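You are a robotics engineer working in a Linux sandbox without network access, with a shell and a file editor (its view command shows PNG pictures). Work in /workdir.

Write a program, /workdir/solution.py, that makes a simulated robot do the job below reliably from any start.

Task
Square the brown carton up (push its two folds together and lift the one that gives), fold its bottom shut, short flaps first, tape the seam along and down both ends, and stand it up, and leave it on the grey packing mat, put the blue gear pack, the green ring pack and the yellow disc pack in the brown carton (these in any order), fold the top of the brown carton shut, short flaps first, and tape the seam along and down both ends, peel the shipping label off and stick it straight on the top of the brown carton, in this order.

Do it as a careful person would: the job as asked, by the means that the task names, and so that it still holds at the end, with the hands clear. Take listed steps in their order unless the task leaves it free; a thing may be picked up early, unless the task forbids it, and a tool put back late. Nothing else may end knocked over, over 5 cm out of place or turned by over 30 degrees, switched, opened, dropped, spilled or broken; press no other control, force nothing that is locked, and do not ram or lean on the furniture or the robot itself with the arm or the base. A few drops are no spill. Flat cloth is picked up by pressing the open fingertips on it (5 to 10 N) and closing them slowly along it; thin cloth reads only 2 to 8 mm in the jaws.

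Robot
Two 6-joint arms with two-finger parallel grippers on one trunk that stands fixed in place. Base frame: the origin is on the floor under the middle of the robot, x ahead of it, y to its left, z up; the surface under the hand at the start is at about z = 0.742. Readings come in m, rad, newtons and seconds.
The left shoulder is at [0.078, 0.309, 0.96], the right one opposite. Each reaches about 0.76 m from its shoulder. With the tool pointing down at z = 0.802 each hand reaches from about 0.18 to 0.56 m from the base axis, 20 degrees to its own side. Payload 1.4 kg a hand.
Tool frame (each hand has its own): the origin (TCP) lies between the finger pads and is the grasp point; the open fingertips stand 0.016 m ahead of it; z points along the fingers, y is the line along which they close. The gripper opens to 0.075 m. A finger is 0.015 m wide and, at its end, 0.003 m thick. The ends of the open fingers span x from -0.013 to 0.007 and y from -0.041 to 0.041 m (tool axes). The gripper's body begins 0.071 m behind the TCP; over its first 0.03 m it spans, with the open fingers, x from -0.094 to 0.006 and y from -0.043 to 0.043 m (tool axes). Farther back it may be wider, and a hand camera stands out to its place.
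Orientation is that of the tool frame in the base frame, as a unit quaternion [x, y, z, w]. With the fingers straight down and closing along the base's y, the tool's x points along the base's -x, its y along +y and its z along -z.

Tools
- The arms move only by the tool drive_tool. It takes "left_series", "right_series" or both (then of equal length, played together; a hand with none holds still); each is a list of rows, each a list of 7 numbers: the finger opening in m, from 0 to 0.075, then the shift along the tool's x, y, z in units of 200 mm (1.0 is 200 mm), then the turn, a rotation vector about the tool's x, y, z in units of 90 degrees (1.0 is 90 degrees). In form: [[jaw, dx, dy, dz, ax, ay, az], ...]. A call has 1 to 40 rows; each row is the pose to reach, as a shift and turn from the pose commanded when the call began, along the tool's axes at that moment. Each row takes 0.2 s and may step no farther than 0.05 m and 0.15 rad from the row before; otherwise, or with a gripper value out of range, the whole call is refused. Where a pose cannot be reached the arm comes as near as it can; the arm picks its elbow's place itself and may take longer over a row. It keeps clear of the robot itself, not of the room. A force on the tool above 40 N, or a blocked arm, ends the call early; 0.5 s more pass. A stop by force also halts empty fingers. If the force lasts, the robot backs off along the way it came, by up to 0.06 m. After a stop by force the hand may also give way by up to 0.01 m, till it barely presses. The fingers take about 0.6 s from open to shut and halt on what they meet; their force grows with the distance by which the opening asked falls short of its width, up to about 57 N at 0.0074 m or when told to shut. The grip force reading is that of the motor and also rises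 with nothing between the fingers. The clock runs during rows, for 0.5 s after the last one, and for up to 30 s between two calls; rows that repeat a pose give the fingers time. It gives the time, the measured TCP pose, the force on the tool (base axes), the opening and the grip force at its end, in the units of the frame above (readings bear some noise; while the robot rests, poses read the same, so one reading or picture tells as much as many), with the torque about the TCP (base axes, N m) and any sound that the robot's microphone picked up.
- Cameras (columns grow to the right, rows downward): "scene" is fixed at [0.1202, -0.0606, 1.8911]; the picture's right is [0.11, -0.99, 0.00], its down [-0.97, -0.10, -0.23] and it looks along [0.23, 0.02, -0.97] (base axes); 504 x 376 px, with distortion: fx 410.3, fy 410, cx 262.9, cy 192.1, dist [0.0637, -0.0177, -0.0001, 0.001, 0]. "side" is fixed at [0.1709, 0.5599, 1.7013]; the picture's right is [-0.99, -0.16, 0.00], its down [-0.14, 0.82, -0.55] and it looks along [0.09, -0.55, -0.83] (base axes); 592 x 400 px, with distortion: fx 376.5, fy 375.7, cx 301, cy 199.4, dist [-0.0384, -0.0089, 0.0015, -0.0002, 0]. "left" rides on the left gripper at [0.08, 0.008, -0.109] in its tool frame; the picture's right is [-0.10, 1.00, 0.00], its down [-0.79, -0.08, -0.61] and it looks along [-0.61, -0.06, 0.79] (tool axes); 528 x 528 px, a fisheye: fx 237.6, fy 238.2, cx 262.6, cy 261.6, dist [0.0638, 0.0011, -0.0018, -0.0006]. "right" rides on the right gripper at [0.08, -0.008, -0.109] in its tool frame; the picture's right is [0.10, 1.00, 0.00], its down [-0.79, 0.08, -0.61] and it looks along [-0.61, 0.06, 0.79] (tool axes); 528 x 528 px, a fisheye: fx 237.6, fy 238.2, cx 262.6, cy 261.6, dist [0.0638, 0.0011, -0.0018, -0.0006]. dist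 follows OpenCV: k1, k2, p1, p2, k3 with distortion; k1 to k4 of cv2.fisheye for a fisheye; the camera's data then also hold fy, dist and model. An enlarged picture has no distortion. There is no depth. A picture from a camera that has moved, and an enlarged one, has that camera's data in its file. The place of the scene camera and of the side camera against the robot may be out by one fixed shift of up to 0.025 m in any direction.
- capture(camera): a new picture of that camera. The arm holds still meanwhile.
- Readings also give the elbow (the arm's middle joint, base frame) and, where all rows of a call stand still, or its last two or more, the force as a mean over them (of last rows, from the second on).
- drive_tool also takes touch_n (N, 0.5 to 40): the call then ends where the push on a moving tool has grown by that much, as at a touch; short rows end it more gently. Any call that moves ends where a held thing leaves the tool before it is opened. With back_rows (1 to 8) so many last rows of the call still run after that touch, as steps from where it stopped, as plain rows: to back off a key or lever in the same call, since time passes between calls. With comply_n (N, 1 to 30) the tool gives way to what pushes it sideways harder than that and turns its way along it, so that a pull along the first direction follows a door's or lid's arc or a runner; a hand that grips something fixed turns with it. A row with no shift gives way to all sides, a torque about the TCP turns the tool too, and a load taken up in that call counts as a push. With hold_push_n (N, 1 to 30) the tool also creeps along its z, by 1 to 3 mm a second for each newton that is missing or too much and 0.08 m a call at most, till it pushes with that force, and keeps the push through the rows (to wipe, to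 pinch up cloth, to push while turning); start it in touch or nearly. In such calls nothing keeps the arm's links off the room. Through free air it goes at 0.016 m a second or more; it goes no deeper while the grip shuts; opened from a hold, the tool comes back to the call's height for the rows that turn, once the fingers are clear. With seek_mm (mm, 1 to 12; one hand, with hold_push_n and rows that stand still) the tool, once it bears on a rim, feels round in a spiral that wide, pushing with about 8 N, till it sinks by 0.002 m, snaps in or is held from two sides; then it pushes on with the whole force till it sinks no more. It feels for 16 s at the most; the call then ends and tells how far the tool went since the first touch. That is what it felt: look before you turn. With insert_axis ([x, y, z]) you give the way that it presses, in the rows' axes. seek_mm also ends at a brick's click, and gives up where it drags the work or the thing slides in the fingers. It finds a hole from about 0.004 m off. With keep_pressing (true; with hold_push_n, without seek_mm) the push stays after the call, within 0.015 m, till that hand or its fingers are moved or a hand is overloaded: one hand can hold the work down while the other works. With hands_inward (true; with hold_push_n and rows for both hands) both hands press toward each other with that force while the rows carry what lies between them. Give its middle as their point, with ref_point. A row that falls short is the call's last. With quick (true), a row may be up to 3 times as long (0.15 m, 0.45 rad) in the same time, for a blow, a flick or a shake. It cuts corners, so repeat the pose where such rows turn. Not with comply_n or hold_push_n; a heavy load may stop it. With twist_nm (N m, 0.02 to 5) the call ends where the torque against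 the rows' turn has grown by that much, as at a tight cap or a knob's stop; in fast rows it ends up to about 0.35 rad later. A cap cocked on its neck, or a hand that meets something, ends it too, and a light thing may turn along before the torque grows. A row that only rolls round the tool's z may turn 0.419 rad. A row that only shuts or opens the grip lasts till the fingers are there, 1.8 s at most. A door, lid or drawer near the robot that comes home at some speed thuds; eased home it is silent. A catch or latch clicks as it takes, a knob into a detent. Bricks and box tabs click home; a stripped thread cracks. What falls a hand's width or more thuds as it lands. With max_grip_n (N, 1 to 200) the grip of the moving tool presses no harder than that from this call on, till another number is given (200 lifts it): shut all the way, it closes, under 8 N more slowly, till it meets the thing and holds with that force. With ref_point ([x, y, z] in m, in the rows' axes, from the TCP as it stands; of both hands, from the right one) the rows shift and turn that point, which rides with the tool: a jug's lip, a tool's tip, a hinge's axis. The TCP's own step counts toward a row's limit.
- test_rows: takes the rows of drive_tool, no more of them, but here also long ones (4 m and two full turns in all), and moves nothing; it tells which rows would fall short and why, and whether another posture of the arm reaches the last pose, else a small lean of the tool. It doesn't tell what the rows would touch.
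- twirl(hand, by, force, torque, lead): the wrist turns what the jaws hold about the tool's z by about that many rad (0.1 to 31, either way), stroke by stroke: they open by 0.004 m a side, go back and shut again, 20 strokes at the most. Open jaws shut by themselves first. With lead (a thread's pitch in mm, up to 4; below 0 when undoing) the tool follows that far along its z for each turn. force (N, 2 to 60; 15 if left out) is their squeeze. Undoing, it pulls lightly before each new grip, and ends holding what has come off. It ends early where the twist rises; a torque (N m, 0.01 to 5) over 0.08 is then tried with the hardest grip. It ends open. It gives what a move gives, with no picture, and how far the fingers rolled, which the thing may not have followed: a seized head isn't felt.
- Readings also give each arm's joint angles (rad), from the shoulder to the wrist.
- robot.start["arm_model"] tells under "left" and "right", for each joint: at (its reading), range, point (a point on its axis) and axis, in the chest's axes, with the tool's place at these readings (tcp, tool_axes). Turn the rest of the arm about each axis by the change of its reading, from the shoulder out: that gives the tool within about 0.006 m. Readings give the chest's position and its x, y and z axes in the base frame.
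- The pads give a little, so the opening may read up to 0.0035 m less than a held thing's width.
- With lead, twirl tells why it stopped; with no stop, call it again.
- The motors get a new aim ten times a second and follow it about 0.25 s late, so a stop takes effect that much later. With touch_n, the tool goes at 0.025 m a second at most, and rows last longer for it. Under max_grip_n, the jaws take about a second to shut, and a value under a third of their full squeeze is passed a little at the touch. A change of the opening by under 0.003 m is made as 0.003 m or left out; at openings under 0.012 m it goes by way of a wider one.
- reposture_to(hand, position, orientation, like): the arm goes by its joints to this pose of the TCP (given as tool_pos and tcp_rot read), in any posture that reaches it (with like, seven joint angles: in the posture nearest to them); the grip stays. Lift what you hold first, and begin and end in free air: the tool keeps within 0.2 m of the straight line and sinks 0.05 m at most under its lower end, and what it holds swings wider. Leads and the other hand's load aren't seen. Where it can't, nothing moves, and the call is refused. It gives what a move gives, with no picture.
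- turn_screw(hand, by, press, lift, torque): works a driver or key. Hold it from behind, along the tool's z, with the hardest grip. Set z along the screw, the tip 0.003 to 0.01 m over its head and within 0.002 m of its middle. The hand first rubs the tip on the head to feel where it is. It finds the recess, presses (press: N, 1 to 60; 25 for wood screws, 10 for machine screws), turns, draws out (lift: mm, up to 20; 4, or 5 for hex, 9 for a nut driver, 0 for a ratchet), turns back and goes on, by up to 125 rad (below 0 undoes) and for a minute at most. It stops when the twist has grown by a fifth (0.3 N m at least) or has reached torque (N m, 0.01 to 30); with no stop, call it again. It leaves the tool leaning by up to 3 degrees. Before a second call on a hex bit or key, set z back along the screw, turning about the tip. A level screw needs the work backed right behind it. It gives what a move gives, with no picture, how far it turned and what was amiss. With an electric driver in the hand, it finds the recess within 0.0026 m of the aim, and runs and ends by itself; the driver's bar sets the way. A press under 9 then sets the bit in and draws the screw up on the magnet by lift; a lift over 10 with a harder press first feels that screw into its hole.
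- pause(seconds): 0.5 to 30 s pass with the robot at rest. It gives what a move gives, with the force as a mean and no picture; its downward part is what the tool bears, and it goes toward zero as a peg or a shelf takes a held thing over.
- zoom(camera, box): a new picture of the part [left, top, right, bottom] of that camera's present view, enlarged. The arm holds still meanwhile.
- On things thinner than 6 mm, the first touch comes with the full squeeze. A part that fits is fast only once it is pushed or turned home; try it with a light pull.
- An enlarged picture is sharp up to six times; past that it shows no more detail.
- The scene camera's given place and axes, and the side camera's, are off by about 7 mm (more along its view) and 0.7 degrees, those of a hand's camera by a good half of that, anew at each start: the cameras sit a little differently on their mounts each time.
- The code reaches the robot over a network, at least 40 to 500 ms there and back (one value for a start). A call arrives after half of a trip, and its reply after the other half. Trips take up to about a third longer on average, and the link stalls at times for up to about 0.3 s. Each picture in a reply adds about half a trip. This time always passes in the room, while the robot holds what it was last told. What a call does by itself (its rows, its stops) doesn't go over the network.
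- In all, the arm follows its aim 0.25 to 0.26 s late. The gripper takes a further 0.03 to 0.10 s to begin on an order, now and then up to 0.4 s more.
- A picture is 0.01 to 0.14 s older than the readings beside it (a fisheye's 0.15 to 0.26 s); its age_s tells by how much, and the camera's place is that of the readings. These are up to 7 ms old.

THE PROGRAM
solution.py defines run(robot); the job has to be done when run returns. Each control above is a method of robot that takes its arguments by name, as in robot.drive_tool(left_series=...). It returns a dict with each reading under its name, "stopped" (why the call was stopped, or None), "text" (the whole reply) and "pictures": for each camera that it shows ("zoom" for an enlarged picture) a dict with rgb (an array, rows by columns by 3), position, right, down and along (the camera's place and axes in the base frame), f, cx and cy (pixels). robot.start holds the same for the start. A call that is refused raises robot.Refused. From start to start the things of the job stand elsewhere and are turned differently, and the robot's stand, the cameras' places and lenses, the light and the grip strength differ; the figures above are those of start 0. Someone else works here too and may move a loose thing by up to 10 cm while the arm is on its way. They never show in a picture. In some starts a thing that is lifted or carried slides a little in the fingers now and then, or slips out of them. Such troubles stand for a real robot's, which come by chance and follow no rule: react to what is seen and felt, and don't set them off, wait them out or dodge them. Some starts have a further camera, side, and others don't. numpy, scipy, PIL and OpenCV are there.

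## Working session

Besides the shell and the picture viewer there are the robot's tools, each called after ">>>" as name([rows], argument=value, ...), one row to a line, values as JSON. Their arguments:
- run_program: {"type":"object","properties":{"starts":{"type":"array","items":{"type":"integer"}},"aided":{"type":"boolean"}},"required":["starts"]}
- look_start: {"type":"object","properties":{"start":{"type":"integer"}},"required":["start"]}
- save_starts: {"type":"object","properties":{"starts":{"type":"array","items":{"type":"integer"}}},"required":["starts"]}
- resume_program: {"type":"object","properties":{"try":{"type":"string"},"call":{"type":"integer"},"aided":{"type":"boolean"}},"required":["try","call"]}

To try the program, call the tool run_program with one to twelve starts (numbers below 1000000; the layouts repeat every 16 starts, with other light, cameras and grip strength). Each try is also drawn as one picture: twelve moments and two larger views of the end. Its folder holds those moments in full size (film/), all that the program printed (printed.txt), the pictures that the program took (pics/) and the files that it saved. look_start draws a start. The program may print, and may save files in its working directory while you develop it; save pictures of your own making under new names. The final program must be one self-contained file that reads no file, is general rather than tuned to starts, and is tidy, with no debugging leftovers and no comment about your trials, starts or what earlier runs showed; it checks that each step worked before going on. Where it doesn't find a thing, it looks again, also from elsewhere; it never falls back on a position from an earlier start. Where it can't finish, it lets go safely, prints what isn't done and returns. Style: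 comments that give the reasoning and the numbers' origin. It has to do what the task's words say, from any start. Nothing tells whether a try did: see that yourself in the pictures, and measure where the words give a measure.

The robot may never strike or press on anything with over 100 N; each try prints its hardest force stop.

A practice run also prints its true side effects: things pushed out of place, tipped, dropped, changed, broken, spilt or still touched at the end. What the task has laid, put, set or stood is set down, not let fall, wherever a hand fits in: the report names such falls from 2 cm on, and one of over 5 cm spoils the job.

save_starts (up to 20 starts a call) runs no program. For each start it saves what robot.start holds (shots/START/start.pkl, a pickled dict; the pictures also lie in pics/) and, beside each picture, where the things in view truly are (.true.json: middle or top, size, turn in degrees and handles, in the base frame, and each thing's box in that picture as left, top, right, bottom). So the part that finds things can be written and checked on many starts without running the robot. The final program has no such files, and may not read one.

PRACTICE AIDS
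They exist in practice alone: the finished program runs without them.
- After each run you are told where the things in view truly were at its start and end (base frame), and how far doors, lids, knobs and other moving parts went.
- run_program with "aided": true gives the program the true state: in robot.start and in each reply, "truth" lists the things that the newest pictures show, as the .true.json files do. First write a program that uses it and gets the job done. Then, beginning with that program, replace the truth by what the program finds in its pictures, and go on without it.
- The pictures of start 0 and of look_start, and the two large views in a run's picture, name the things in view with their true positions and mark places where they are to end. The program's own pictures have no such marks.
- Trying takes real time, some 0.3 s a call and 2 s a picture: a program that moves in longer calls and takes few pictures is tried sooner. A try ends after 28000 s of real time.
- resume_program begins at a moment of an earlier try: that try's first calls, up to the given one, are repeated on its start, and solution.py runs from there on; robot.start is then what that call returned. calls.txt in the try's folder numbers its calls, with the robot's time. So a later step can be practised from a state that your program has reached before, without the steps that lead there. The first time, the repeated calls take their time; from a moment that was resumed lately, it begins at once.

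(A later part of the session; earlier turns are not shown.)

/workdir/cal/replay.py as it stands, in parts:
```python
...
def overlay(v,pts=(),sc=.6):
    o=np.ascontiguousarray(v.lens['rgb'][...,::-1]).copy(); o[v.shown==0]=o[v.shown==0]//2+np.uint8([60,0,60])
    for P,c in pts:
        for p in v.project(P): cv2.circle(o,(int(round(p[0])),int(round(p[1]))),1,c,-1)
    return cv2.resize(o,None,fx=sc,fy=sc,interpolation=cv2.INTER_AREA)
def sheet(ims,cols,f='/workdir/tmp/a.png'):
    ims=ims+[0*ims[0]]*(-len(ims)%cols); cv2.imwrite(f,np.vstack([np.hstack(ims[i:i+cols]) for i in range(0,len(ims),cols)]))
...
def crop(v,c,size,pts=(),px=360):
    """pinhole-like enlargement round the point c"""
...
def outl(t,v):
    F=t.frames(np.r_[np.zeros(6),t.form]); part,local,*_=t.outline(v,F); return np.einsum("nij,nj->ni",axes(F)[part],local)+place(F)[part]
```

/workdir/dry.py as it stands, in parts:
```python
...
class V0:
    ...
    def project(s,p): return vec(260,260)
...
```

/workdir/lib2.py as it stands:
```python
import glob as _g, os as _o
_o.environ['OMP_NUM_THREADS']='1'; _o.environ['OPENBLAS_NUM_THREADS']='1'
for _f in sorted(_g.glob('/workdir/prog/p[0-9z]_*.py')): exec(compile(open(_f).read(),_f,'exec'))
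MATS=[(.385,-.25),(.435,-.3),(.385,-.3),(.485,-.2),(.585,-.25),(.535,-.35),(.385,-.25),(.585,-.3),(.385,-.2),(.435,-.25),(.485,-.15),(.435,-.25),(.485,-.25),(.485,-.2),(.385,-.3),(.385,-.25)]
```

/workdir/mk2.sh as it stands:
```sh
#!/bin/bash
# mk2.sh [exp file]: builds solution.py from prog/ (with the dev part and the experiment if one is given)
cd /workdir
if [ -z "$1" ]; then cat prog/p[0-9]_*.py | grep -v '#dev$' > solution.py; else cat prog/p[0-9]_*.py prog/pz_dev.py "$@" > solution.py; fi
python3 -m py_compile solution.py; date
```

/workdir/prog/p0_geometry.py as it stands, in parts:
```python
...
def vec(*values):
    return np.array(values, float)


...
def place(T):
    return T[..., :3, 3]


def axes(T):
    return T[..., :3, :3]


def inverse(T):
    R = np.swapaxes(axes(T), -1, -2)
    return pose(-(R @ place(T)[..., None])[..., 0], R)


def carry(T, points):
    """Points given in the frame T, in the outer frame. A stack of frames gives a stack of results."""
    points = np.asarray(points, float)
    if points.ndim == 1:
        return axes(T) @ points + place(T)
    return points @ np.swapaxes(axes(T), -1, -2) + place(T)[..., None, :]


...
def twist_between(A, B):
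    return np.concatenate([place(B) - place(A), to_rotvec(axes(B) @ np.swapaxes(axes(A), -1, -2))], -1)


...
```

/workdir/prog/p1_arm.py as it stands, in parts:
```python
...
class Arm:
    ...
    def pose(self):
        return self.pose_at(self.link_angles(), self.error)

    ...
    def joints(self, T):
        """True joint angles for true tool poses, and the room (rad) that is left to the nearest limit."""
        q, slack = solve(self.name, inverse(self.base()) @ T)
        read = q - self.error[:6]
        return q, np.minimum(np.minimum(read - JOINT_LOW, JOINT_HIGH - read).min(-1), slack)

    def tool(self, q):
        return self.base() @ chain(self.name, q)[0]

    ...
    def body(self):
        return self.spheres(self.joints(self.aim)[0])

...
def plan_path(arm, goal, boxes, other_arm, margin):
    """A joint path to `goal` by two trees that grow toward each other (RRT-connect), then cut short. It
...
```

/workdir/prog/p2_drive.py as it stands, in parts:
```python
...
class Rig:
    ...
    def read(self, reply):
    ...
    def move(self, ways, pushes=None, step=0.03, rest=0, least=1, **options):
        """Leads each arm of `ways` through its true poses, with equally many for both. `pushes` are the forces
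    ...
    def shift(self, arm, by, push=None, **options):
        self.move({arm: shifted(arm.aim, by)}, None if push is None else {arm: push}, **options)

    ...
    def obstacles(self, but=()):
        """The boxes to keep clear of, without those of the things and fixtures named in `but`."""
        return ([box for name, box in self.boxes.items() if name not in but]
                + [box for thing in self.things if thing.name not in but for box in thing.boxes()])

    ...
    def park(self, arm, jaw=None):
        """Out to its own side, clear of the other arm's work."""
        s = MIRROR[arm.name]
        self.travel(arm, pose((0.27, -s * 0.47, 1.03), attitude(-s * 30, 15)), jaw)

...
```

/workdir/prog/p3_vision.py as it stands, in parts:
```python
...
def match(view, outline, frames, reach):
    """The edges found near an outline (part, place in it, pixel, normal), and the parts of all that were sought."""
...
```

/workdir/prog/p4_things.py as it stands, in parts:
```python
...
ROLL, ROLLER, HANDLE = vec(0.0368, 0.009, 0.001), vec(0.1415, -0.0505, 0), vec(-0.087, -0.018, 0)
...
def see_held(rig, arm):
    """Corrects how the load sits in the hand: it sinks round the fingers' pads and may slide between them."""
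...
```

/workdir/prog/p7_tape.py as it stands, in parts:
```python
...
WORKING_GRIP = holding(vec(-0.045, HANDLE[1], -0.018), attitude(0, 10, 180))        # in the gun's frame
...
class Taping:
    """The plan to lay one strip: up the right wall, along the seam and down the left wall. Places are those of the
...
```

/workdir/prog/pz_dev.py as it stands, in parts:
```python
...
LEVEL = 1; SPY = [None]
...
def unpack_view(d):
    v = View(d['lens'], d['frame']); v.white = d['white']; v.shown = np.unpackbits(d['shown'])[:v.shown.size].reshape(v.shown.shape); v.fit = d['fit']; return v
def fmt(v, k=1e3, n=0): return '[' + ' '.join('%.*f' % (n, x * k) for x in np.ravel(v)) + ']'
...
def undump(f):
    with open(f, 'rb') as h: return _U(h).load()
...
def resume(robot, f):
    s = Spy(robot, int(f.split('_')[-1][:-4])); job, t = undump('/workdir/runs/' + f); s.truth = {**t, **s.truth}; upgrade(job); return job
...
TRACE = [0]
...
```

>>> resume_program(try="081_start22", call=249, aided=true)

```text
start 22: the program crashed; ended at 431 s after 16 calls; force stops 0; side effects: pk carton back bottom is still touched; pk carton front bottom is still touched; picture: runs/082_start22/film.png
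truly, at the start (base frame, m): grey packing mat top [0.385, -0.25, 0.742], turned -90.0 degrees; blue gear pack middle [0.365, 0.194, 0.754], turned -23.0 degrees; brown carton inside top [0.38, -0.178, 0.82], turned -172.0 degrees; green ring pack middle [0.233, 0.035, 0.755], turned -68.0 degrees; yellow disc pack middle [0.452, 0.069, 0.754], turned 3.0 degrees; shipping label middle [0.55, 0.064, 0.815], turned -101.0 degrees; brown carton left wall middle [0.42, -0.217, 0.75], turned to 2.0 degrees (shut 90.0, open 0.0); brown carton left bottom flap middle [0.409, -0.133, 0.75], turned to 0.0 degrees (shut 90.0, open 0.0); brown carton left top flap middle [0.432, -0.302, 0.75], turned to 0.0 degrees (shut 90.0, open 0.0); brown carton front bottom flap middle [0.374, -0.134, 0.744], turned to 0.0 degrees (shut 90.0, open 0.0); brown carton front top flap middle [0.397, -0.31, 0.744], turned to 0.0 degrees (shut 90.0, open 0.0); brown carton back wall middle [0.237, -0.242, 0.753], turned to 178.0 degrees (shut 90.0, open 0.0); brown carton back bottom flap middle [0.225, -0.154, 0.753], turned to 0.0 degrees (shut 90.0, open 0.0); brown carton back top flap middle [0.249, -0.33, 0.753], turned to 0.0 degrees (shut 90.0, open 0.0); brown carton right bottom flap middle [0.191, -0.163, 0.746], turned to -0.0 degrees (shut 90.0, open 0.0); leaflet middle [0.707, -0.406, 0.873], turned -94.0 degrees
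truly, at the end (base frame, m): brown carton middle [0.343, -0.174, 0.868], turned -83.0 degrees; blue gear pack middle [0.365, 0.194, 0.754], turned -23.0 degrees; brown carton inside top [0.419, -0.165, 0.913], turned -83.0 degrees; green ring pack middle [0.233, 0.035, 0.755], turned -68.0 degrees; shipping label middle [0.55, 0.064, 0.815], turned -101.0 degrees; brown carton left bottom flap middle [0.409, -0.094, 0.907], turned to 102.4 degrees (shut 90.0, open 0.0); brown carton left wall middle [0.405, -0.057, 0.868], turned to 87.4 degrees (shut 90.0, open 0.0); brown carton front bottom flap middle [0.381, -0.169, 0.919], turned to 90.5 degrees (shut 90.0, open 0.0); brown carton back bottom flap middle [0.458, -0.166, 0.919], turned to 90.6 degrees (shut 90.0, open 0.0); red tape gun middle [0.422, -0.652, 0.769], turned 18.0 degrees; brown carton back wall middle [0.496, -0.161, 0.868], turned to 92.6 degrees (shut 90.0, open 0.0); brown carton left top flap middle [0.405, -0.058, 0.783], turned to 1.1 degrees (shut 90.0, open 0.0); brown carton right bottom flap middle [0.431, -0.242, 0.907], turned to 102.5 degrees (shut 90.0, open 0.0); brown carton front top flap middle [0.343, -0.174, 0.78], turned to 0.8 degrees (shut 90.0, open 0.0); brown carton right wall middle [0.434, -0.279, 0.868], turned to 87.4 degrees (shut 90.0, open 0.0); brown carton right top flap middle [0.434, -0.279, 0.783], turned to 0.1 degrees (shut 90.0, open 0.0)
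truly, parts that move: brown carton left wall turns from 90 (shut) to 0 (open) degrees: 2 at the start, 2 to 87.8 on the way, 87.4 at the end; brown carton left bottom flap turns from 90 (shut) to 0 (open) degrees: 0 at the start, 0 to 102.5 on the way, 102.4 at the end; brown carton left top flap turns from 90 (shut) to 0 (open) degrees: 0 at the start, 0 to 1.1 on the way, 1.1 at the end; brown carton front bottom flap turns from 90 (shut) to 0 (open) degrees: 0 at the start, -1.4 to 90.7 on the way, 90.5 at the end; brown carton front top flap turns from 90 (shut) to 0 (open) degrees: 0 at the start, -2.8 to 6.4 on the way, 0.8 at the end; brown carton back wall turns from 90 (shut) to 0 (open) degrees: 178 at the start, 92.2 to 178 on the way, 92.6 at the end; brown carton back bottom flap turns from 90 (shut) to 0 (open) degrees: 0 at the start, 0 to 90.7 on the way, 90.6 at the end; brown carton back top flap turns from 90 (shut) to 0 (open) degrees: 0 at the start, -1.8 to 11.1 on the way, 3.7 at the end
  saw 251 gun 0.81 [368 -596 771] yaw 9.6 [] moved [1 -6 2] [-0.2 -0.1 -0.3]
  saw 254 gun 0.36 [368 -590 772] yaw 9.5 [] moved [-0 5 1] [-0.0 0.1 -0.1]
  saw 260 gun 0.38 [45 -21 5] yaw 1.1 [] moved [-2 -3 0] [-0.0 3.3 1.1]
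== gun at call 260, t 417, real 31
   plan r draw the tape 1.00 [100 62 8]
   plan l hold the flaps 1.00 [-69 1 39]
   plan l hold the carton 0.95 [-29 -60 14 50 2]
   watch 264 l[-5 7 1][1 1 18] bbf=91 fbf=91 lbf=102 rbf=102 btf=4 ftf=1 ltf=1 rtf=0 bw=93 lw=87 rw=87
   >> 265 ['stopped in row 8 (right hand): the held thing left the tool; the commanded pose is now the measured one']
Traceback (most recent call last):
  File "solution.py", line 1974, in run
    t=Taping(rig,carton); t.run(); mark(rig,'taped')
                          ~~~~~^^
  File "solution.py", line 1837, in run
    rig.travel(right, self.keys[0])
    ~~~~~~~~~~^^^^^^^^^^^^^^^^^^^^^
  File "solution.py", line 642, in travel
    self.move({arm: way}, {arm: np.zeros(3)}, step=0.04, rest=1)
    ~~~~~~~~~^^^^^^^^^^^^^^^^^^^^^^^^^^^^^^^^^^^^^^^^^^^^^^^^^^^
  File "solution.py", line 507, in move
    self.send(commands, rest, options)
    ~~~~~~~~~^^^^^^^^^^^^^^^^^^^^^^^^^
  File "solution.py", line 532, in send
    raise Mishap(f"a move was cut short ({reply['stopped'] or 'out of reach'})")
<run_path>.Mishap: a move was cut short (stopped in row 8 (right hand): the held thing left the tool; the commanded pose is now the measured one)
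```

```bash
cd /workdir && tail -18 runs/082_start22/calls.txt | cut -c1-200; ls runs/082_start22/pics | tail -14; cat > tmp/s4.py <<'E'
exec(open('/workdir/cal/replay.py').read())
class S: fake=1
SPY[0]=S
ims=[]
for f in sys.argv[1:]:
    d=undump(f); c=d['thing']
    for v in map(unpack_view,d['views']): ims.append(overlay(v,[(outl(c,v),(0,255,0))],.9))
sheet(ims,min(3,len(ims)))
E
python3 tmp/s4.py runs/082_start22/look_{251,254,260}.pkl
```

```text
248 394.4 s drive_tool
249 394.5 s capture
250 397.4 s drive_tool
251 397.4 s capture
252 406.2 s drive_tool
253 409.4 s drive_tool
254 409.5 s capture
255 410.6 s drive_tool
256 411.6 s drive_tool
257 413.2 s drive_tool
258 415.0 s drive_tool
259 416.9 s drive_tool
260 416.9 s capture
261 423.7 s drive_tool
262 425.7 s drive_tool
263 427.5 s drive_tool
264 427.6 s capture
265 430.8 s drive_tool
292_right.json
292_right.png
294_right.json
294_right.png
297_right.json
297_right.png
304_right.json
304_right.png
308_left.json
308_left.png
```

View /workdir/tmp/a.png

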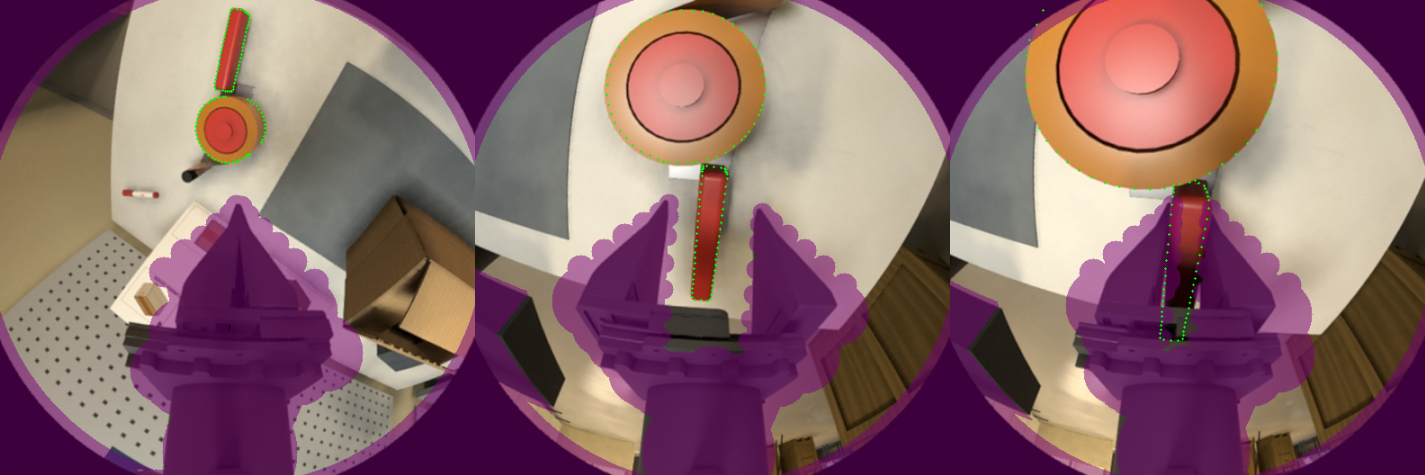

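View /workdir/runs/082_start22/film.png

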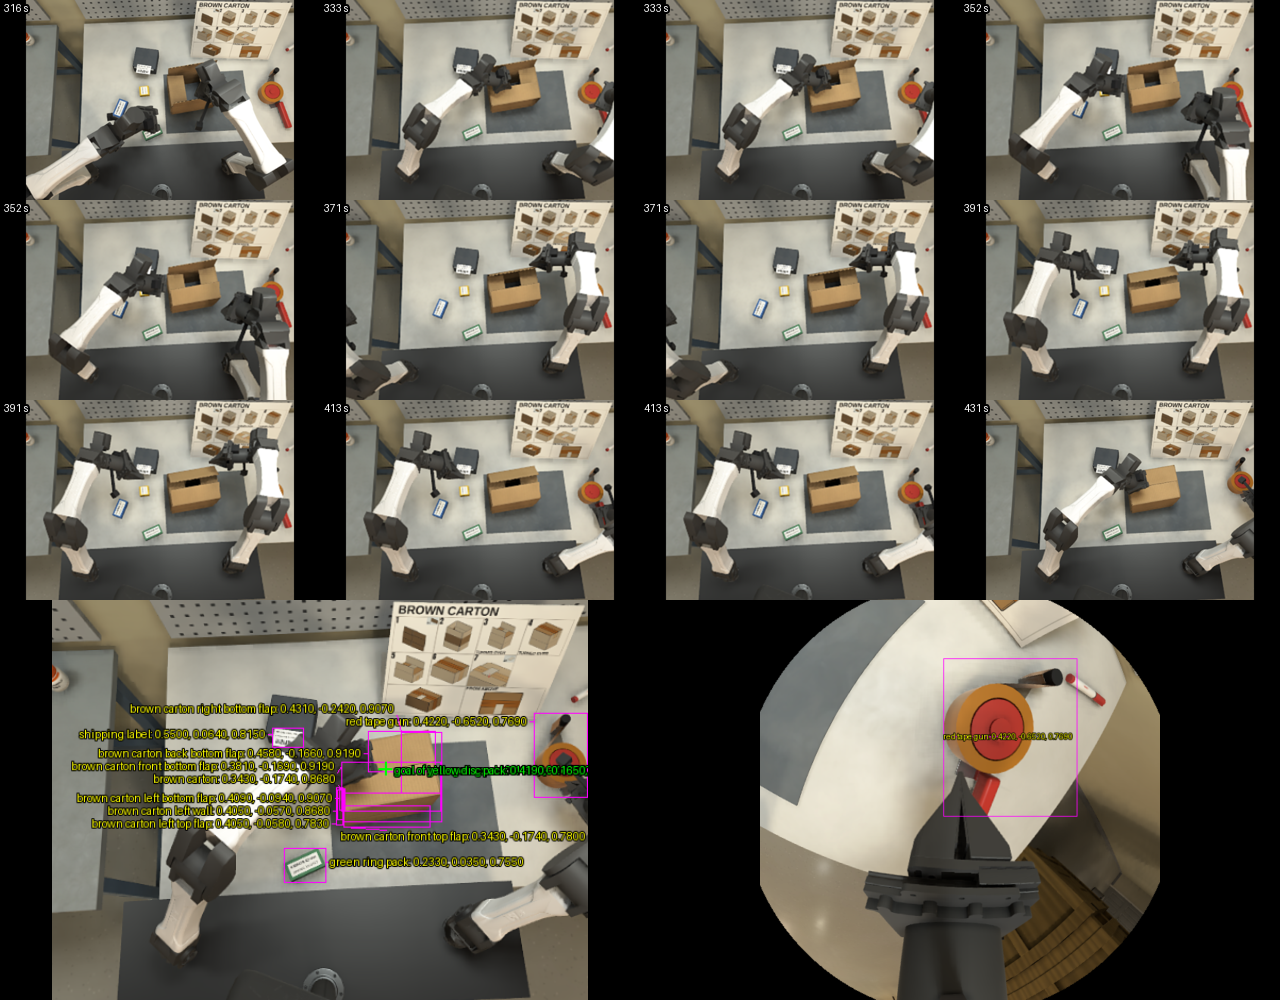

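```bash
cd /workdir && cat > exp/f11.py <<'E'

def run(robot):
    global LEVEL; LEVEL=3
    rig=resume(robot,'082_start22/state_260.pkl'); L,R=rig.arms; carton=rig.things[0]
    t=Taping(rig,carton)
    path=plan_path(R,R.joints(t.keys[0])[0],rig.obstacles(),L.body(),.02)
    for q in path: T=R.tool(q); print(fmt(place(T)),fmt(carry(T@R.load,ROLLER)),fmt(axes(T@R.load)[:,2],1,2))
    try:
        for d in (Z*.03,Z*.03,Z*.03,Z*.03,X*.03,X*.03,Y*.03,Y*.03,Y*.03,-Y*.09,-X*.06):
            rig.shift(R,d); print(fmt(place(R.pose)),R.gap,SPY[0].last['right_gripper_force'])
        see_held(rig,R)
    except Mishap as e: print(e)
E
./mk2.sh exp/f11.py
```

```text
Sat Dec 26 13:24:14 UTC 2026
```

>>> resume_program(try="082_start22", call=260, aided=true)

```text
start 22: the program ran to its end; ended at 427 s after 12 calls; force stops 0; side effects: pk gun is still touched; picture: runs/083_start22/film.png
truly, at the start (base frame, m): grey packing mat top [0.385, -0.25, 0.742], turned -90.0 degrees; blue gear pack middle [0.365, 0.194, 0.754], turned -23.0 degrees; brown carton inside top [0.38, -0.178, 0.82], turned -172.0 degrees; green ring pack middle [0.233, 0.035, 0.755], turned -68.0 degrees; yellow disc pack middle [0.452, 0.069, 0.754], turned 3.0 degrees; shipping label middle [0.55, 0.064, 0.815], turned -101.0 degrees; brown carton left wall middle [0.42, -0.217, 0.75], turned to 2.0 degrees (shut 90.0, open 0.0); brown carton left bottom flap middle [0.409, -0.133, 0.75], turned to 0.0 degrees (shut 90.0, open 0.0); brown carton left top flap middle [0.432, -0.302, 0.75], turned to 0.0 degrees (shut 90.0, open 0.0); brown carton front bottom flap middle [0.374, -0.134, 0.744], turned to 0.0 degrees (shut 90.0, open 0.0); brown carton front top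 flap middle [0.397, -0.31, 0.744], turned to 0.0 degrees (shut 90.0, open 0.0); brown carton back wall middle [0.237, -0.242, 0.753], turned to 178.0 degrees (shut 90.0, open 0.0); brown carton back bottom flap middle [0.225, -0.154, 0.753], turned to 0.0 degrees (shut 90.0, open 0.0); brown carton back top flap middle [0.249, -0.33, 0.753], turned to 0.0 degrees (shut 90.0, open 0.0); brown carton right bottom flap middle [0.191, -0.163, 0.746], turned to -0.0 degrees (shut 90.0, open 0.0); leaflet middle [0.707, -0.406, 0.873], turned -94.0 degrees
truly, at the end (base frame, m): brown carton middle [0.339, -0.175, 0.868], turned -83.0 degrees; grey packing mat top [0.385, -0.25, 0.742], turned -90.0 degrees; blue gear pack middle [0.365, 0.194, 0.754], turned -23.0 degrees; brown carton inside top [0.415, -0.165, 0.913], turned -83.0 degrees; green ring pack middle [0.233, 0.035, 0.755], turned -68.0 degrees; yellow disc pack middle [0.452, 0.069, 0.754], turned 3.0 degrees; shipping label middle [0.55, 0.064, 0.815], turned -101.0 degrees; red tape gun middle [0.364, -0.593, 0.928], turned 9.0 degrees; brown carton left bottom flap middle [0.405, -0.095, 0.907], turned to 102.4 degrees (shut 90.0, open 0.0); brown carton left wall middle [0.402, -0.057, 0.868], turned to 87.4 degrees (shut 90.0, open 0.0); brown carton back bottom flap middle [0.462, -0.166, 0.942], turned to 52.8 degrees (shut 90.0, open 0.0); brown carton front bottom flap middle [0.369, -0.171, 0.942], turned to 53.1 degrees (shut 90.0, open 0.0); brown carton left top flap middle [0.402, -0.058, 0.784], turned to 1.1 degrees (shut 90.0, open 0.0); brown carton back wall middle [0.492, -0.162, 0.868], turned to 92.6 degrees (shut 90.0, open 0.0); brown carton right bottom flap middle [0.426, -0.242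, 0.907], turned to 102.5 degrees (shut 90.0, open 0.0); label feeder middle [0.609, 0.053, 0.777], turned -101.0 degrees
truly, parts that move: brown carton left wall turns from 90 (shut) to 0 (open) degrees: 2 at the start, 2 to 87.4 on the way, 87.4 at the end; brown carton left bottom flap turns from 90 (shut) to 0 (open) degrees: 0 at the start, 0 to 102.4 on the way, 102.4 at the end; brown carton left top flap turns from 90 (shut) to 0 (open) degrees: 0 at the start, 0 to 1.1 on the way, 1.1 at the end; brown carton front bottom flap turns from 90 (shut) to 0 (open) degrees: 0 at the start, 0 to 53.1 on the way, 53.1 at the end; brown carton front top flap turns from 90 (shut) to 0 (open) degrees: 0 at the start, 0 to 2.4 on the way, 2.4 at the end; brown carton back wall turns from 90 (shut) to 0 (open) degrees: 178 at the start, 92.6 to 178 on the way, 92.6 at the end; brown carton back bottom flap turns from 90 (shut) to 0 (open) degrees: 0 at the start, 0 to 52.8 on the way, 52.8 at the end; brown carton back top flap turns from 90 (shut) to 0 (open) degrees: 0 at the start, 0 to 0.7 on the way, 0.7 at the end
   plan r draw the tape 1.00 [100 62 8]
[324 -616 809] [512 -617 821] [-0.06 -0.02 1.00]
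[324 -616 810] [513 -617 821] [-0.06 -0.01 1.00]
[351 -603 839] [531 -551 863] [-0.17 0.13 0.98]
[352 -603 839] [531 -550 864] [-0.17 0.13 0.98]
[447 -430 1040] [449 -340 874] [-0.99 0.15 0.07]
[446 -406 1059] [455 -347 880] [-1.00 0.05 -0.03]
[442 -372 1043] [433 -313 864] [-0.99 -0.12 0.01]
[325 -620 841] 0.0219 55.5
[325 -620 869] 0.0219 54.8
[325 -620 899] 0.0219 55.3
[325 -621 929] 0.0219 54.8
[352 -615 928] 0.0219 55.0
[384 -616 928] 0.0219 55.5
[378 -578 921] 0.0219 54.7
[378 -548 926] 0.0219 55.1
[378 -516 927] 0.0219 54.8
[379 -621 928] 0.0219 54.9
[319 -617 928] 0.0219 55.1
  saw 272 gun 0.36 [46 -21 5] yaw 1.1 [] moved [0 1 -0] [0.2 -0.4 0.0]
```

```bash
cd /workdir && cat > exp/f11.py <<'E'

def run(robot):
    global LEVEL; LEVEL=3
    rig=resume(robot,'082_start22/state_260.pkl'); L,R=rig.arms; carton=rig.things[0]
    t=Taping(rig,carton); old=rig.travel
    def travel(arm,goal,*a,**k):
        if arm is R:
            path=plan_path(R,R.joints(t.keys[0])[0],rig.obstacles(),L.body(),.02)
            for q in path: T=R.tool(q); print(fmt(place(T)),fmt(carry(T@R.load,ROLLER)),fmt(axes(T@R.load)[:,2],1,2))
        old(arm,goal,*a,**k)
    rig.travel=travel; TRACE[:]=1,'b'
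    try: t.run()
    except Mishap as e: print(e, fmt(place(R.pose)))
E
./mk2.sh exp/f11.py
```

```text
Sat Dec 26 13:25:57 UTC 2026
```

>>> resume_program(try="082_start22", call=260, aided=true)

```text
start 22: the program ran to its end; ended at 432 s after 5 calls; force stops 0; side effects: pk carton back bottom is still touched; pk carton front bottom is still touched; picture: runs/084_start22/film.png
truly, at the start (base frame, m): grey packing mat top [0.385, -0.25, 0.742], turned -90.0 degrees; blue gear pack middle [0.365, 0.194, 0.754], turned -23.0 degrees; brown carton inside top [0.38, -0.178, 0.82], turned -172.0 degrees; green ring pack middle [0.233, 0.035, 0.755], turned -68.0 degrees; yellow disc pack middle [0.452, 0.069, 0.754], turned 3.0 degrees; shipping label middle [0.55, 0.064, 0.815], turned -101.0 degrees; brown carton left wall middle [0.42, -0.217, 0.75], turned to 2.0 degrees (shut 90.0, open 0.0); brown carton left bottom flap middle [0.409, -0.133, 0.75], turned to 0.0 degrees (shut 90.0, open 0.0); brown carton left top flap middle [0.432, -0.302, 0.75], turned to 0.0 degrees (shut 90.0, open 0.0); brown carton front bottom flap middle [0.374, -0.134, 0.744], turned to 0.0 degrees (shut 90.0, open 0.0); brown carton front top flap middle [0.397, -0.31, 0.744], turned to 0.0 degrees (shut 90.0, open 0.0); brown carton back wall middle [0.237, -0.242, 0.753], turned to 178.0 degrees (shut 90.0, open 0.0); brown carton back bottom flap middle [0.225, -0.154, 0.753], turned to 0.0 degrees (shut 90.0, open 0.0); brown carton back top flap middle [0.249, -0.33, 0.753], turned to 0.0 degrees (shut 90.0, open 0.0); brown carton right bottom flap middle [0.191, -0.163, 0.746], turned to -0.0 degrees (shut 90.0, open 0.0); leaflet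 middle [0.707, -0.406, 0.873], turned -94.0 degrees
truly, at the end (base frame, m): brown carton middle [0.341, -0.174, 0.868], turned -83.0 degrees; blue gear pack middle [0.365, 0.194, 0.754], turned -23.0 degrees; brown carton inside top [0.417, -0.165, 0.913], turned -83.0 degrees; green ring pack middle [0.233, 0.035, 0.755], turned -68.0 degrees; shipping label middle [0.55, 0.064, 0.815], turned -101.0 degrees; brown carton left bottom flap middle [0.407, -0.094, 0.907], turned to 102.4 degrees (shut 90.0, open 0.0); brown carton left wall middle [0.404, -0.057, 0.868], turned to 87.4 degrees (shut 90.0, open 0.0); brown carton front bottom flap middle [0.379, -0.169, 0.919], turned to 90.6 degrees (shut 90.0, open 0.0); brown carton back bottom flap middle [0.457, -0.167, 0.919], turned to 90.6 degrees (shut 90.0, open 0.0); brown carton back wall middle [0.494, -0.162, 0.868], turned to 92.6 degrees (shut 90.0, open 0.0); brown carton left top flap middle [0.404, -0.058, 0.784], turned to 1.1 degrees (shut 90.0, open 0.0); brown carton right bottom flap middle [0.429, -0.242, 0.907], turned to 102.5 degrees (shut 90.0, open 0.0); red tape gun middle [0.473, -0.598, 0.769], turned 53.0 degrees; brown carton front top flap middle [0.342, -0.174, 0.78], turned to 1.6 degrees (shut 90.0, open 0.0); brown carton back top flap middle [0.492, -0.162, 0.78], turned to 3.1 degrees (shut 90.0, open 0.0); brown carton right wall middle [0.432, -0.279, 0.868], turned to 87.4 degrees (shut 90.0, open 0.0)
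truly, parts that move: brown carton left wall turns from 90 (shut) to 0 (open) degrees: 2 at the start, 2 to 87.4 on the way, 87.4 at the end; brown carton left bottom flap turns from 90 (shut) to 0 (open) degrees: 0 at the start, 0 to 102.4 on the way, 102.4 at the end; brown carton left top flap turns from 90 (shut) to 0 (open) degrees: 0 at the start, 0 to 1.1 on the way, 1.1 at the end; brown carton front bottom flap turns from 90 (shut) to 0 (open) degrees: 0 at the start, 0 to 90.6 on the way, 90.6 at the end; brown carton front top flap turns from 90 (shut) to 0 (open) degrees: 0 at the start, 0 to 2.4 on the way, 1.6 at the end; brown carton back wall turns from 90 (shut) to 0 (open) degrees: 178 at the start, 92.6 to 178 on the way, 92.6 at the end; brown carton back bottom flap turns from 90 (shut) to 0 (open) degrees: 0 at the start, 0 to 90.6 on the way, 90.6 at the end; brown carton back top flap turns from 90 (shut) to 0 (open) degrees: 0 at the start, 0 to 3.1 on the way, 3.1 at the end
   plan r draw the tape 1.00 [100 62 8]
   plan l hold the flaps 1.00 [-69 1 39]
   plan l hold the carton 0.95 [-29 -60 14 50 2]
   watch 264 l[-3 6 1][-1 2 15] bbf=91 fbf=91 lbf=102 rbf=102 btf=3 ftf=2 ltf=1 rtf=0 bw=93 lw=87 rw=87
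[324 -616 809] [512 -617 821] [-0.06 -0.02 1.00]
[324 -616 810] [513 -617 821] [-0.06 -0.01 1.00]
[351 -603 839] [531 -551 863] [-0.17 0.13 0.98]
[352 -603 839] [531 -550 864] [-0.17 0.13 0.98]
[447 -430 1040] [449 -340 874] [-0.99 0.15 0.07]
[446 -406 1059] [455 -347 880] [-1.00 0.05 -0.03]
[442 -372 1043] [433 -313 864] [-0.99 -0.12 0.01]
   >> 265 ['stopped in row 15 (right hand): the held thing left the tool; the commanded pose is now the measured one']
a move was cut short (stopped in row 15 (right hand): the held thing left the tool; the commanded pose is now the measured one) [412 -560 914]
```

```bash
cd /workdir && cat > exp/f11.py <<'E'

def run(robot):
    global LEVEL; LEVEL=3
    rig=resume(robot,'082_start22/state_260.pkl'); L,R=rig.arms; carton=rig.things[0]
    t=Taping(rig,carton); rig.park(L)
    path=plan_path(R,R.joints(t.keys[0])[0],rig.obstacles(),L.body(),.02)
    try:
        for a,b in zip(path,path[1:]):
            for T in R.tool(np.linspace(a,b,int(np.abs(b-a).max()/.2)+2)[1:]):
                rig.move({R:T},step=.01,least=4); LEVEL=0; see_held(rig,R)
                print(SPY[0].last['time'],fmt(place(R.pose)),R.gap,SPY[0].last['right_gripper_force'],fmt(place(R.load)),fmt(np.degrees(twist_between(inverse(WORKING_GRIP),R.load)[3:]),1,1),'%.2f'%R.held.share)
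    except Mishap as e: print(e, fmt(place(R.pose)))
E
./mk2.sh exp/f11.py
```

```text
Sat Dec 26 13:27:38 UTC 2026
```

>>> resume_program(try="082_start22", call=260, aided=true)

```text
start 22: the program ran to its end; ended at 450 s after 29 calls; force stops 0; side effects: pk gun is still touched; pk gun does not stay where it was left; picture: runs/085_start22/film.png
truly, at the start (base frame, m): grey packing mat top [0.385, -0.25, 0.742], turned -90.0 degrees; blue gear pack middle [0.365, 0.194, 0.754], turned -23.0 degrees; brown carton inside top [0.38, -0.178, 0.82], turned -172.0 degrees; green ring pack middle [0.233, 0.035, 0.755], turned -68.0 degrees; yellow disc pack middle [0.452, 0.069, 0.754], turned 3.0 degrees; shipping label middle [0.55, 0.064, 0.815], turned -101.0 degrees; brown carton left wall middle [0.42, -0.217, 0.75], turned to 2.0 degrees (shut 90.0, open 0.0); brown carton left bottom flap middle [0.409, -0.133, 0.75], turned to 0.0 degrees (shut 90.0, open 0.0); brown carton left top flap middle [0.432, -0.302, 0.75], turned to 0.0 degrees (shut 90.0, open 0.0); brown carton front bottom flap middle [0.374, -0.134, 0.744], turned to 0.0 degrees (shut 90.0, open 0.0); brown carton front top flap middle [0.397, -0.31, 0.744], turned to 0.0 degrees (shut 90.0, open 0.0); brown carton back wall middle [0.237, -0.242, 0.753], turned to 178.0 degrees (shut 90.0, open 0.0); brown carton back bottom flap middle [0.225, -0.154, 0.753], turned to 0.0 degrees (shut 90.0, open 0.0); brown carton back top flap middle [0.249, -0.33, 0.753], turned to 0.0 degrees (shut 90.0, open 0.0); brown carton right bottom flap middle [0.191, -0.163, 0.746], turned to -0.0 degrees (shut 90.0, open 0.0); leaflet middle [0.707, -0.406, 0.873], turned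 -94.0 degrees
truly, at the end (base frame, m): brown carton middle [0.339, -0.175, 0.868], turned -83.0 degrees; blue gear pack middle [0.365, 0.194, 0.754], turned -23.0 degrees; brown carton inside top [0.415, -0.165, 0.913], turned -83.0 degrees; green ring pack middle [0.233, 0.035, 0.755], turned -68.0 degrees; yellow disc pack middle [0.452, 0.069, 0.754], turned 3.0 degrees; shipping label middle [0.55, 0.064, 0.815], turned -101.0 degrees; red tape gun middle [0.442, -0.383, 0.987], turned 86.0 degrees; brown carton right bottom flap middle [0.426, -0.242, 0.907], turned to 102.5 degrees (shut 90.0, open 0.0); brown carton right wall middle [0.429, -0.279, 0.868], turned to 87.4 degrees (shut 90.0, open 0.0); brown carton back bottom flap middle [0.462, -0.166, 0.942], turned to 52.8 degrees (shut 90.0, open 0.0); brown carton front bottom flap middle [0.369, -0.171, 0.942], turned to 53.1 degrees (shut 90.0, open 0.0); brown carton right top flap middle [0.429, -0.279, 0.784], turned to 0.1 degrees (shut 90.0, open 0.0); brown carton back wall middle [0.492, -0.162, 0.868], turned to 92.6 degrees (shut 90.0, open 0.0); brown carton left bottom flap middle [0.405, -0.095, 0.907], turned to 102.4 degrees (shut 90.0, open 0.0); brown carton back top flap middle [0.492, -0.162, 0.78], turned to 0.7 degrees (shut 90.0, open 0.0); leaflet middle [0.712, -0.406, 0.873], turned -95.0 degrees
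truly, parts that move: brown carton left wall turns from 90 (shut) to 0 (open) degrees: 2 at the start, 2 to 87.4 on the way, 87.4 at the end; brown carton left bottom flap turns from 90 (shut) to 0 (open) degrees: 0 at the start, 0 to 102.4 on the way, 102.4 at the end; brown carton left top flap turns from 90 (shut) to 0 (open) degrees: 0 at the start, 0 to 1.1 on the way, 1.1 at the end; brown carton front bottom flap turns from 90 (shut) to 0 (open) degrees: 0 at the start, 0 to 53.1 on the way, 53.1 at the end; brown carton front top flap turns from 90 (shut) to 0 (open) degrees: 0 at the start, 0 to 2.4 on the way, 2.4 at the end; brown carton back wall turns from 90 (shut) to 0 (open) degrees: 178 at the start, 92.6 to 178 on the way, 92.6 at the end; brown carton back bottom flap turns from 90 (shut) to 0 (open) degrees: 0 at the start, 0 to 52.8 on the way, 52.8 at the end; brown carton back top flap turns from 90 (shut) to 0 (open) degrees: 0 at the start, 0 to 0.7 on the way, 0.7 at the end
   plan r draw the tape 1.00 [100 62 8]
423.8 [324 -616 808] 0.0219 55.3 [46 -21 5] [0.3 3.4 1.1] 0.44
425.7 [336 -608 820] 0.0219 54.9 [46 -22 5] [0.4 3.5 1.2] 0.46
427.7 [348 -602 834] 0.0219 55.6 [46 -22 5] [0.4 3.5 1.2] 0.27
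429.8 [348 -602 834] 0.0219 55.6 [46 -22 5] [0.4 3.5 1.2] 0.30
431.9 [372 -585 860] 0.0219 55.2 [46 -22 5] [0.4 3.5 1.2] 0.28
433.9 [392 -567 884] 0.0219 54.8 [46 -22 5] [0.4 3.5 1.2] 0.26
435.8 [410 -545 909] 0.0219 55.0 [46 -21 6] [0.5 3.6 1.0] 0.40
437.9 [423 -523 932] 0.0219 55.0 [47 -20 5] [0.6 3.2 0.9] 0.52
439.9 [434 -500 958] 0.0219 55.1 [46 -19 4] [0.5 1.5 0.8] 0.58
441.8 [442 -477 982] 0.0219 54.9 [46 -19 4] [0.4 1.3 0.8] 0.58
443.8 [446 -454 1007] 0.0219 55.3 [46 -19 4] [0.4 1.3 0.8] 0.00
445.8 [447 -428 1035] 0.0219 55.0 [46 -19 4] [0.4 1.3 0.8] 0.00
447.8 [446 -406 1053] 0.0219 54.6 [46 -19 4] [0.4 1.3 0.8] 0.00
449.8 [441 -373 1037] 0.0219 54.9 [46 -19 4] [0.4 1.3 0.8] 0.00
```

```bash
cd /workdir && grep -h "side effects" runs/05[6-8]*/*.txt 2>/dev/null | head -3; python3 tmp/s4.py runs/085_start22/look_{273,283,289}.pkl
```

```text
(no output)
```

View /workdir/tmp/a.png

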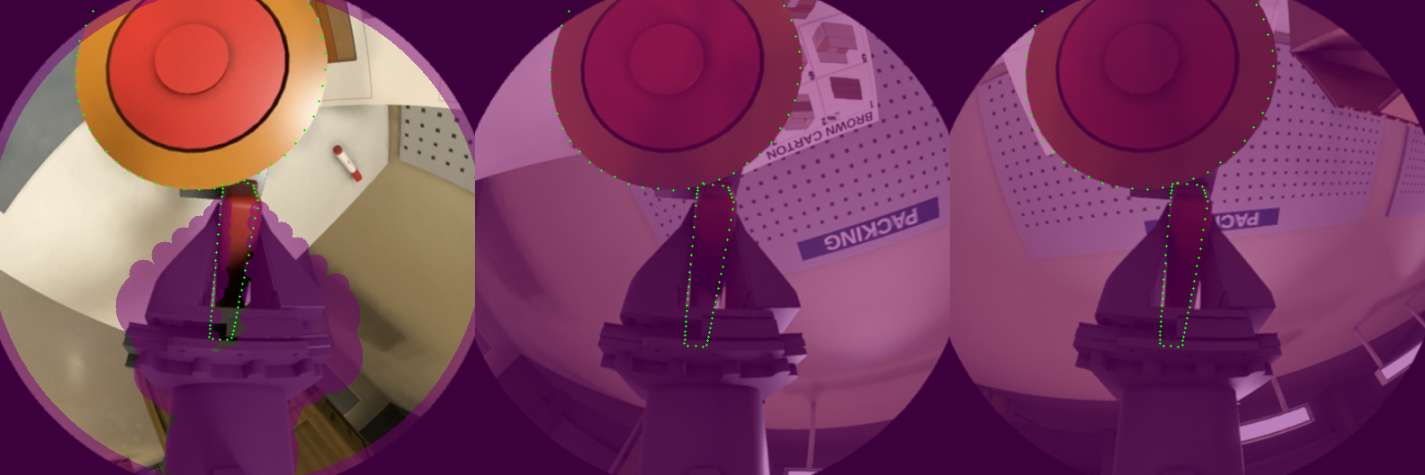

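```bash
cd /workdir && cat > tmp/s5.py <<'E'
exec(open('/workdir/cal/replay.py').read())
class S: fake=1
SPY[0]=S
ims=[]
for f in sys.argv[1:]:
    d=undump(f); c=d['thing']; v=unpack_view(d['views'][0]); F=c.pose@c.local
    (part,local,px,n),sought=match(v,c.outline,F,5)
    P=np.einsum("nij,nj->ni",axes(F)[part],local)+place(F)[part]; m=((px-v.project(P))*n).sum(1)
    print(f,len(part),len(sought),'roll',(part<8).sum(),(sought<8).sum(),np.percentile(m[part<8],[10,50,90]),'handle',(part==8).sum(),(sought==8).sum(),np.percentile(m[part==8],[10,50,90]) if (part==8).any() else 0)
    ims.append(crop(v,carry(c.pose,vec(.0,0,.02)),.25,[(outl(c,v),(0,255,0)),(P,(255,0,0))],600))
sheet(ims,2)
E
python3 tmp/s5.py runs/082_start22/look_{254,260}.pkl
```

```text
runs/082_start22/look_254.pkl 66 110 roll 14 52 [-0.3341  0.3123  1.1505] handle 52 58 [-0.4445  0.3338  2.4436]
runs/082_start22/look_260.pkl 31 55 roll 21 31 [-0.4544  0.0795  1.4368] handle 10 24 [-1.7365 -0.236   0.9299]
```

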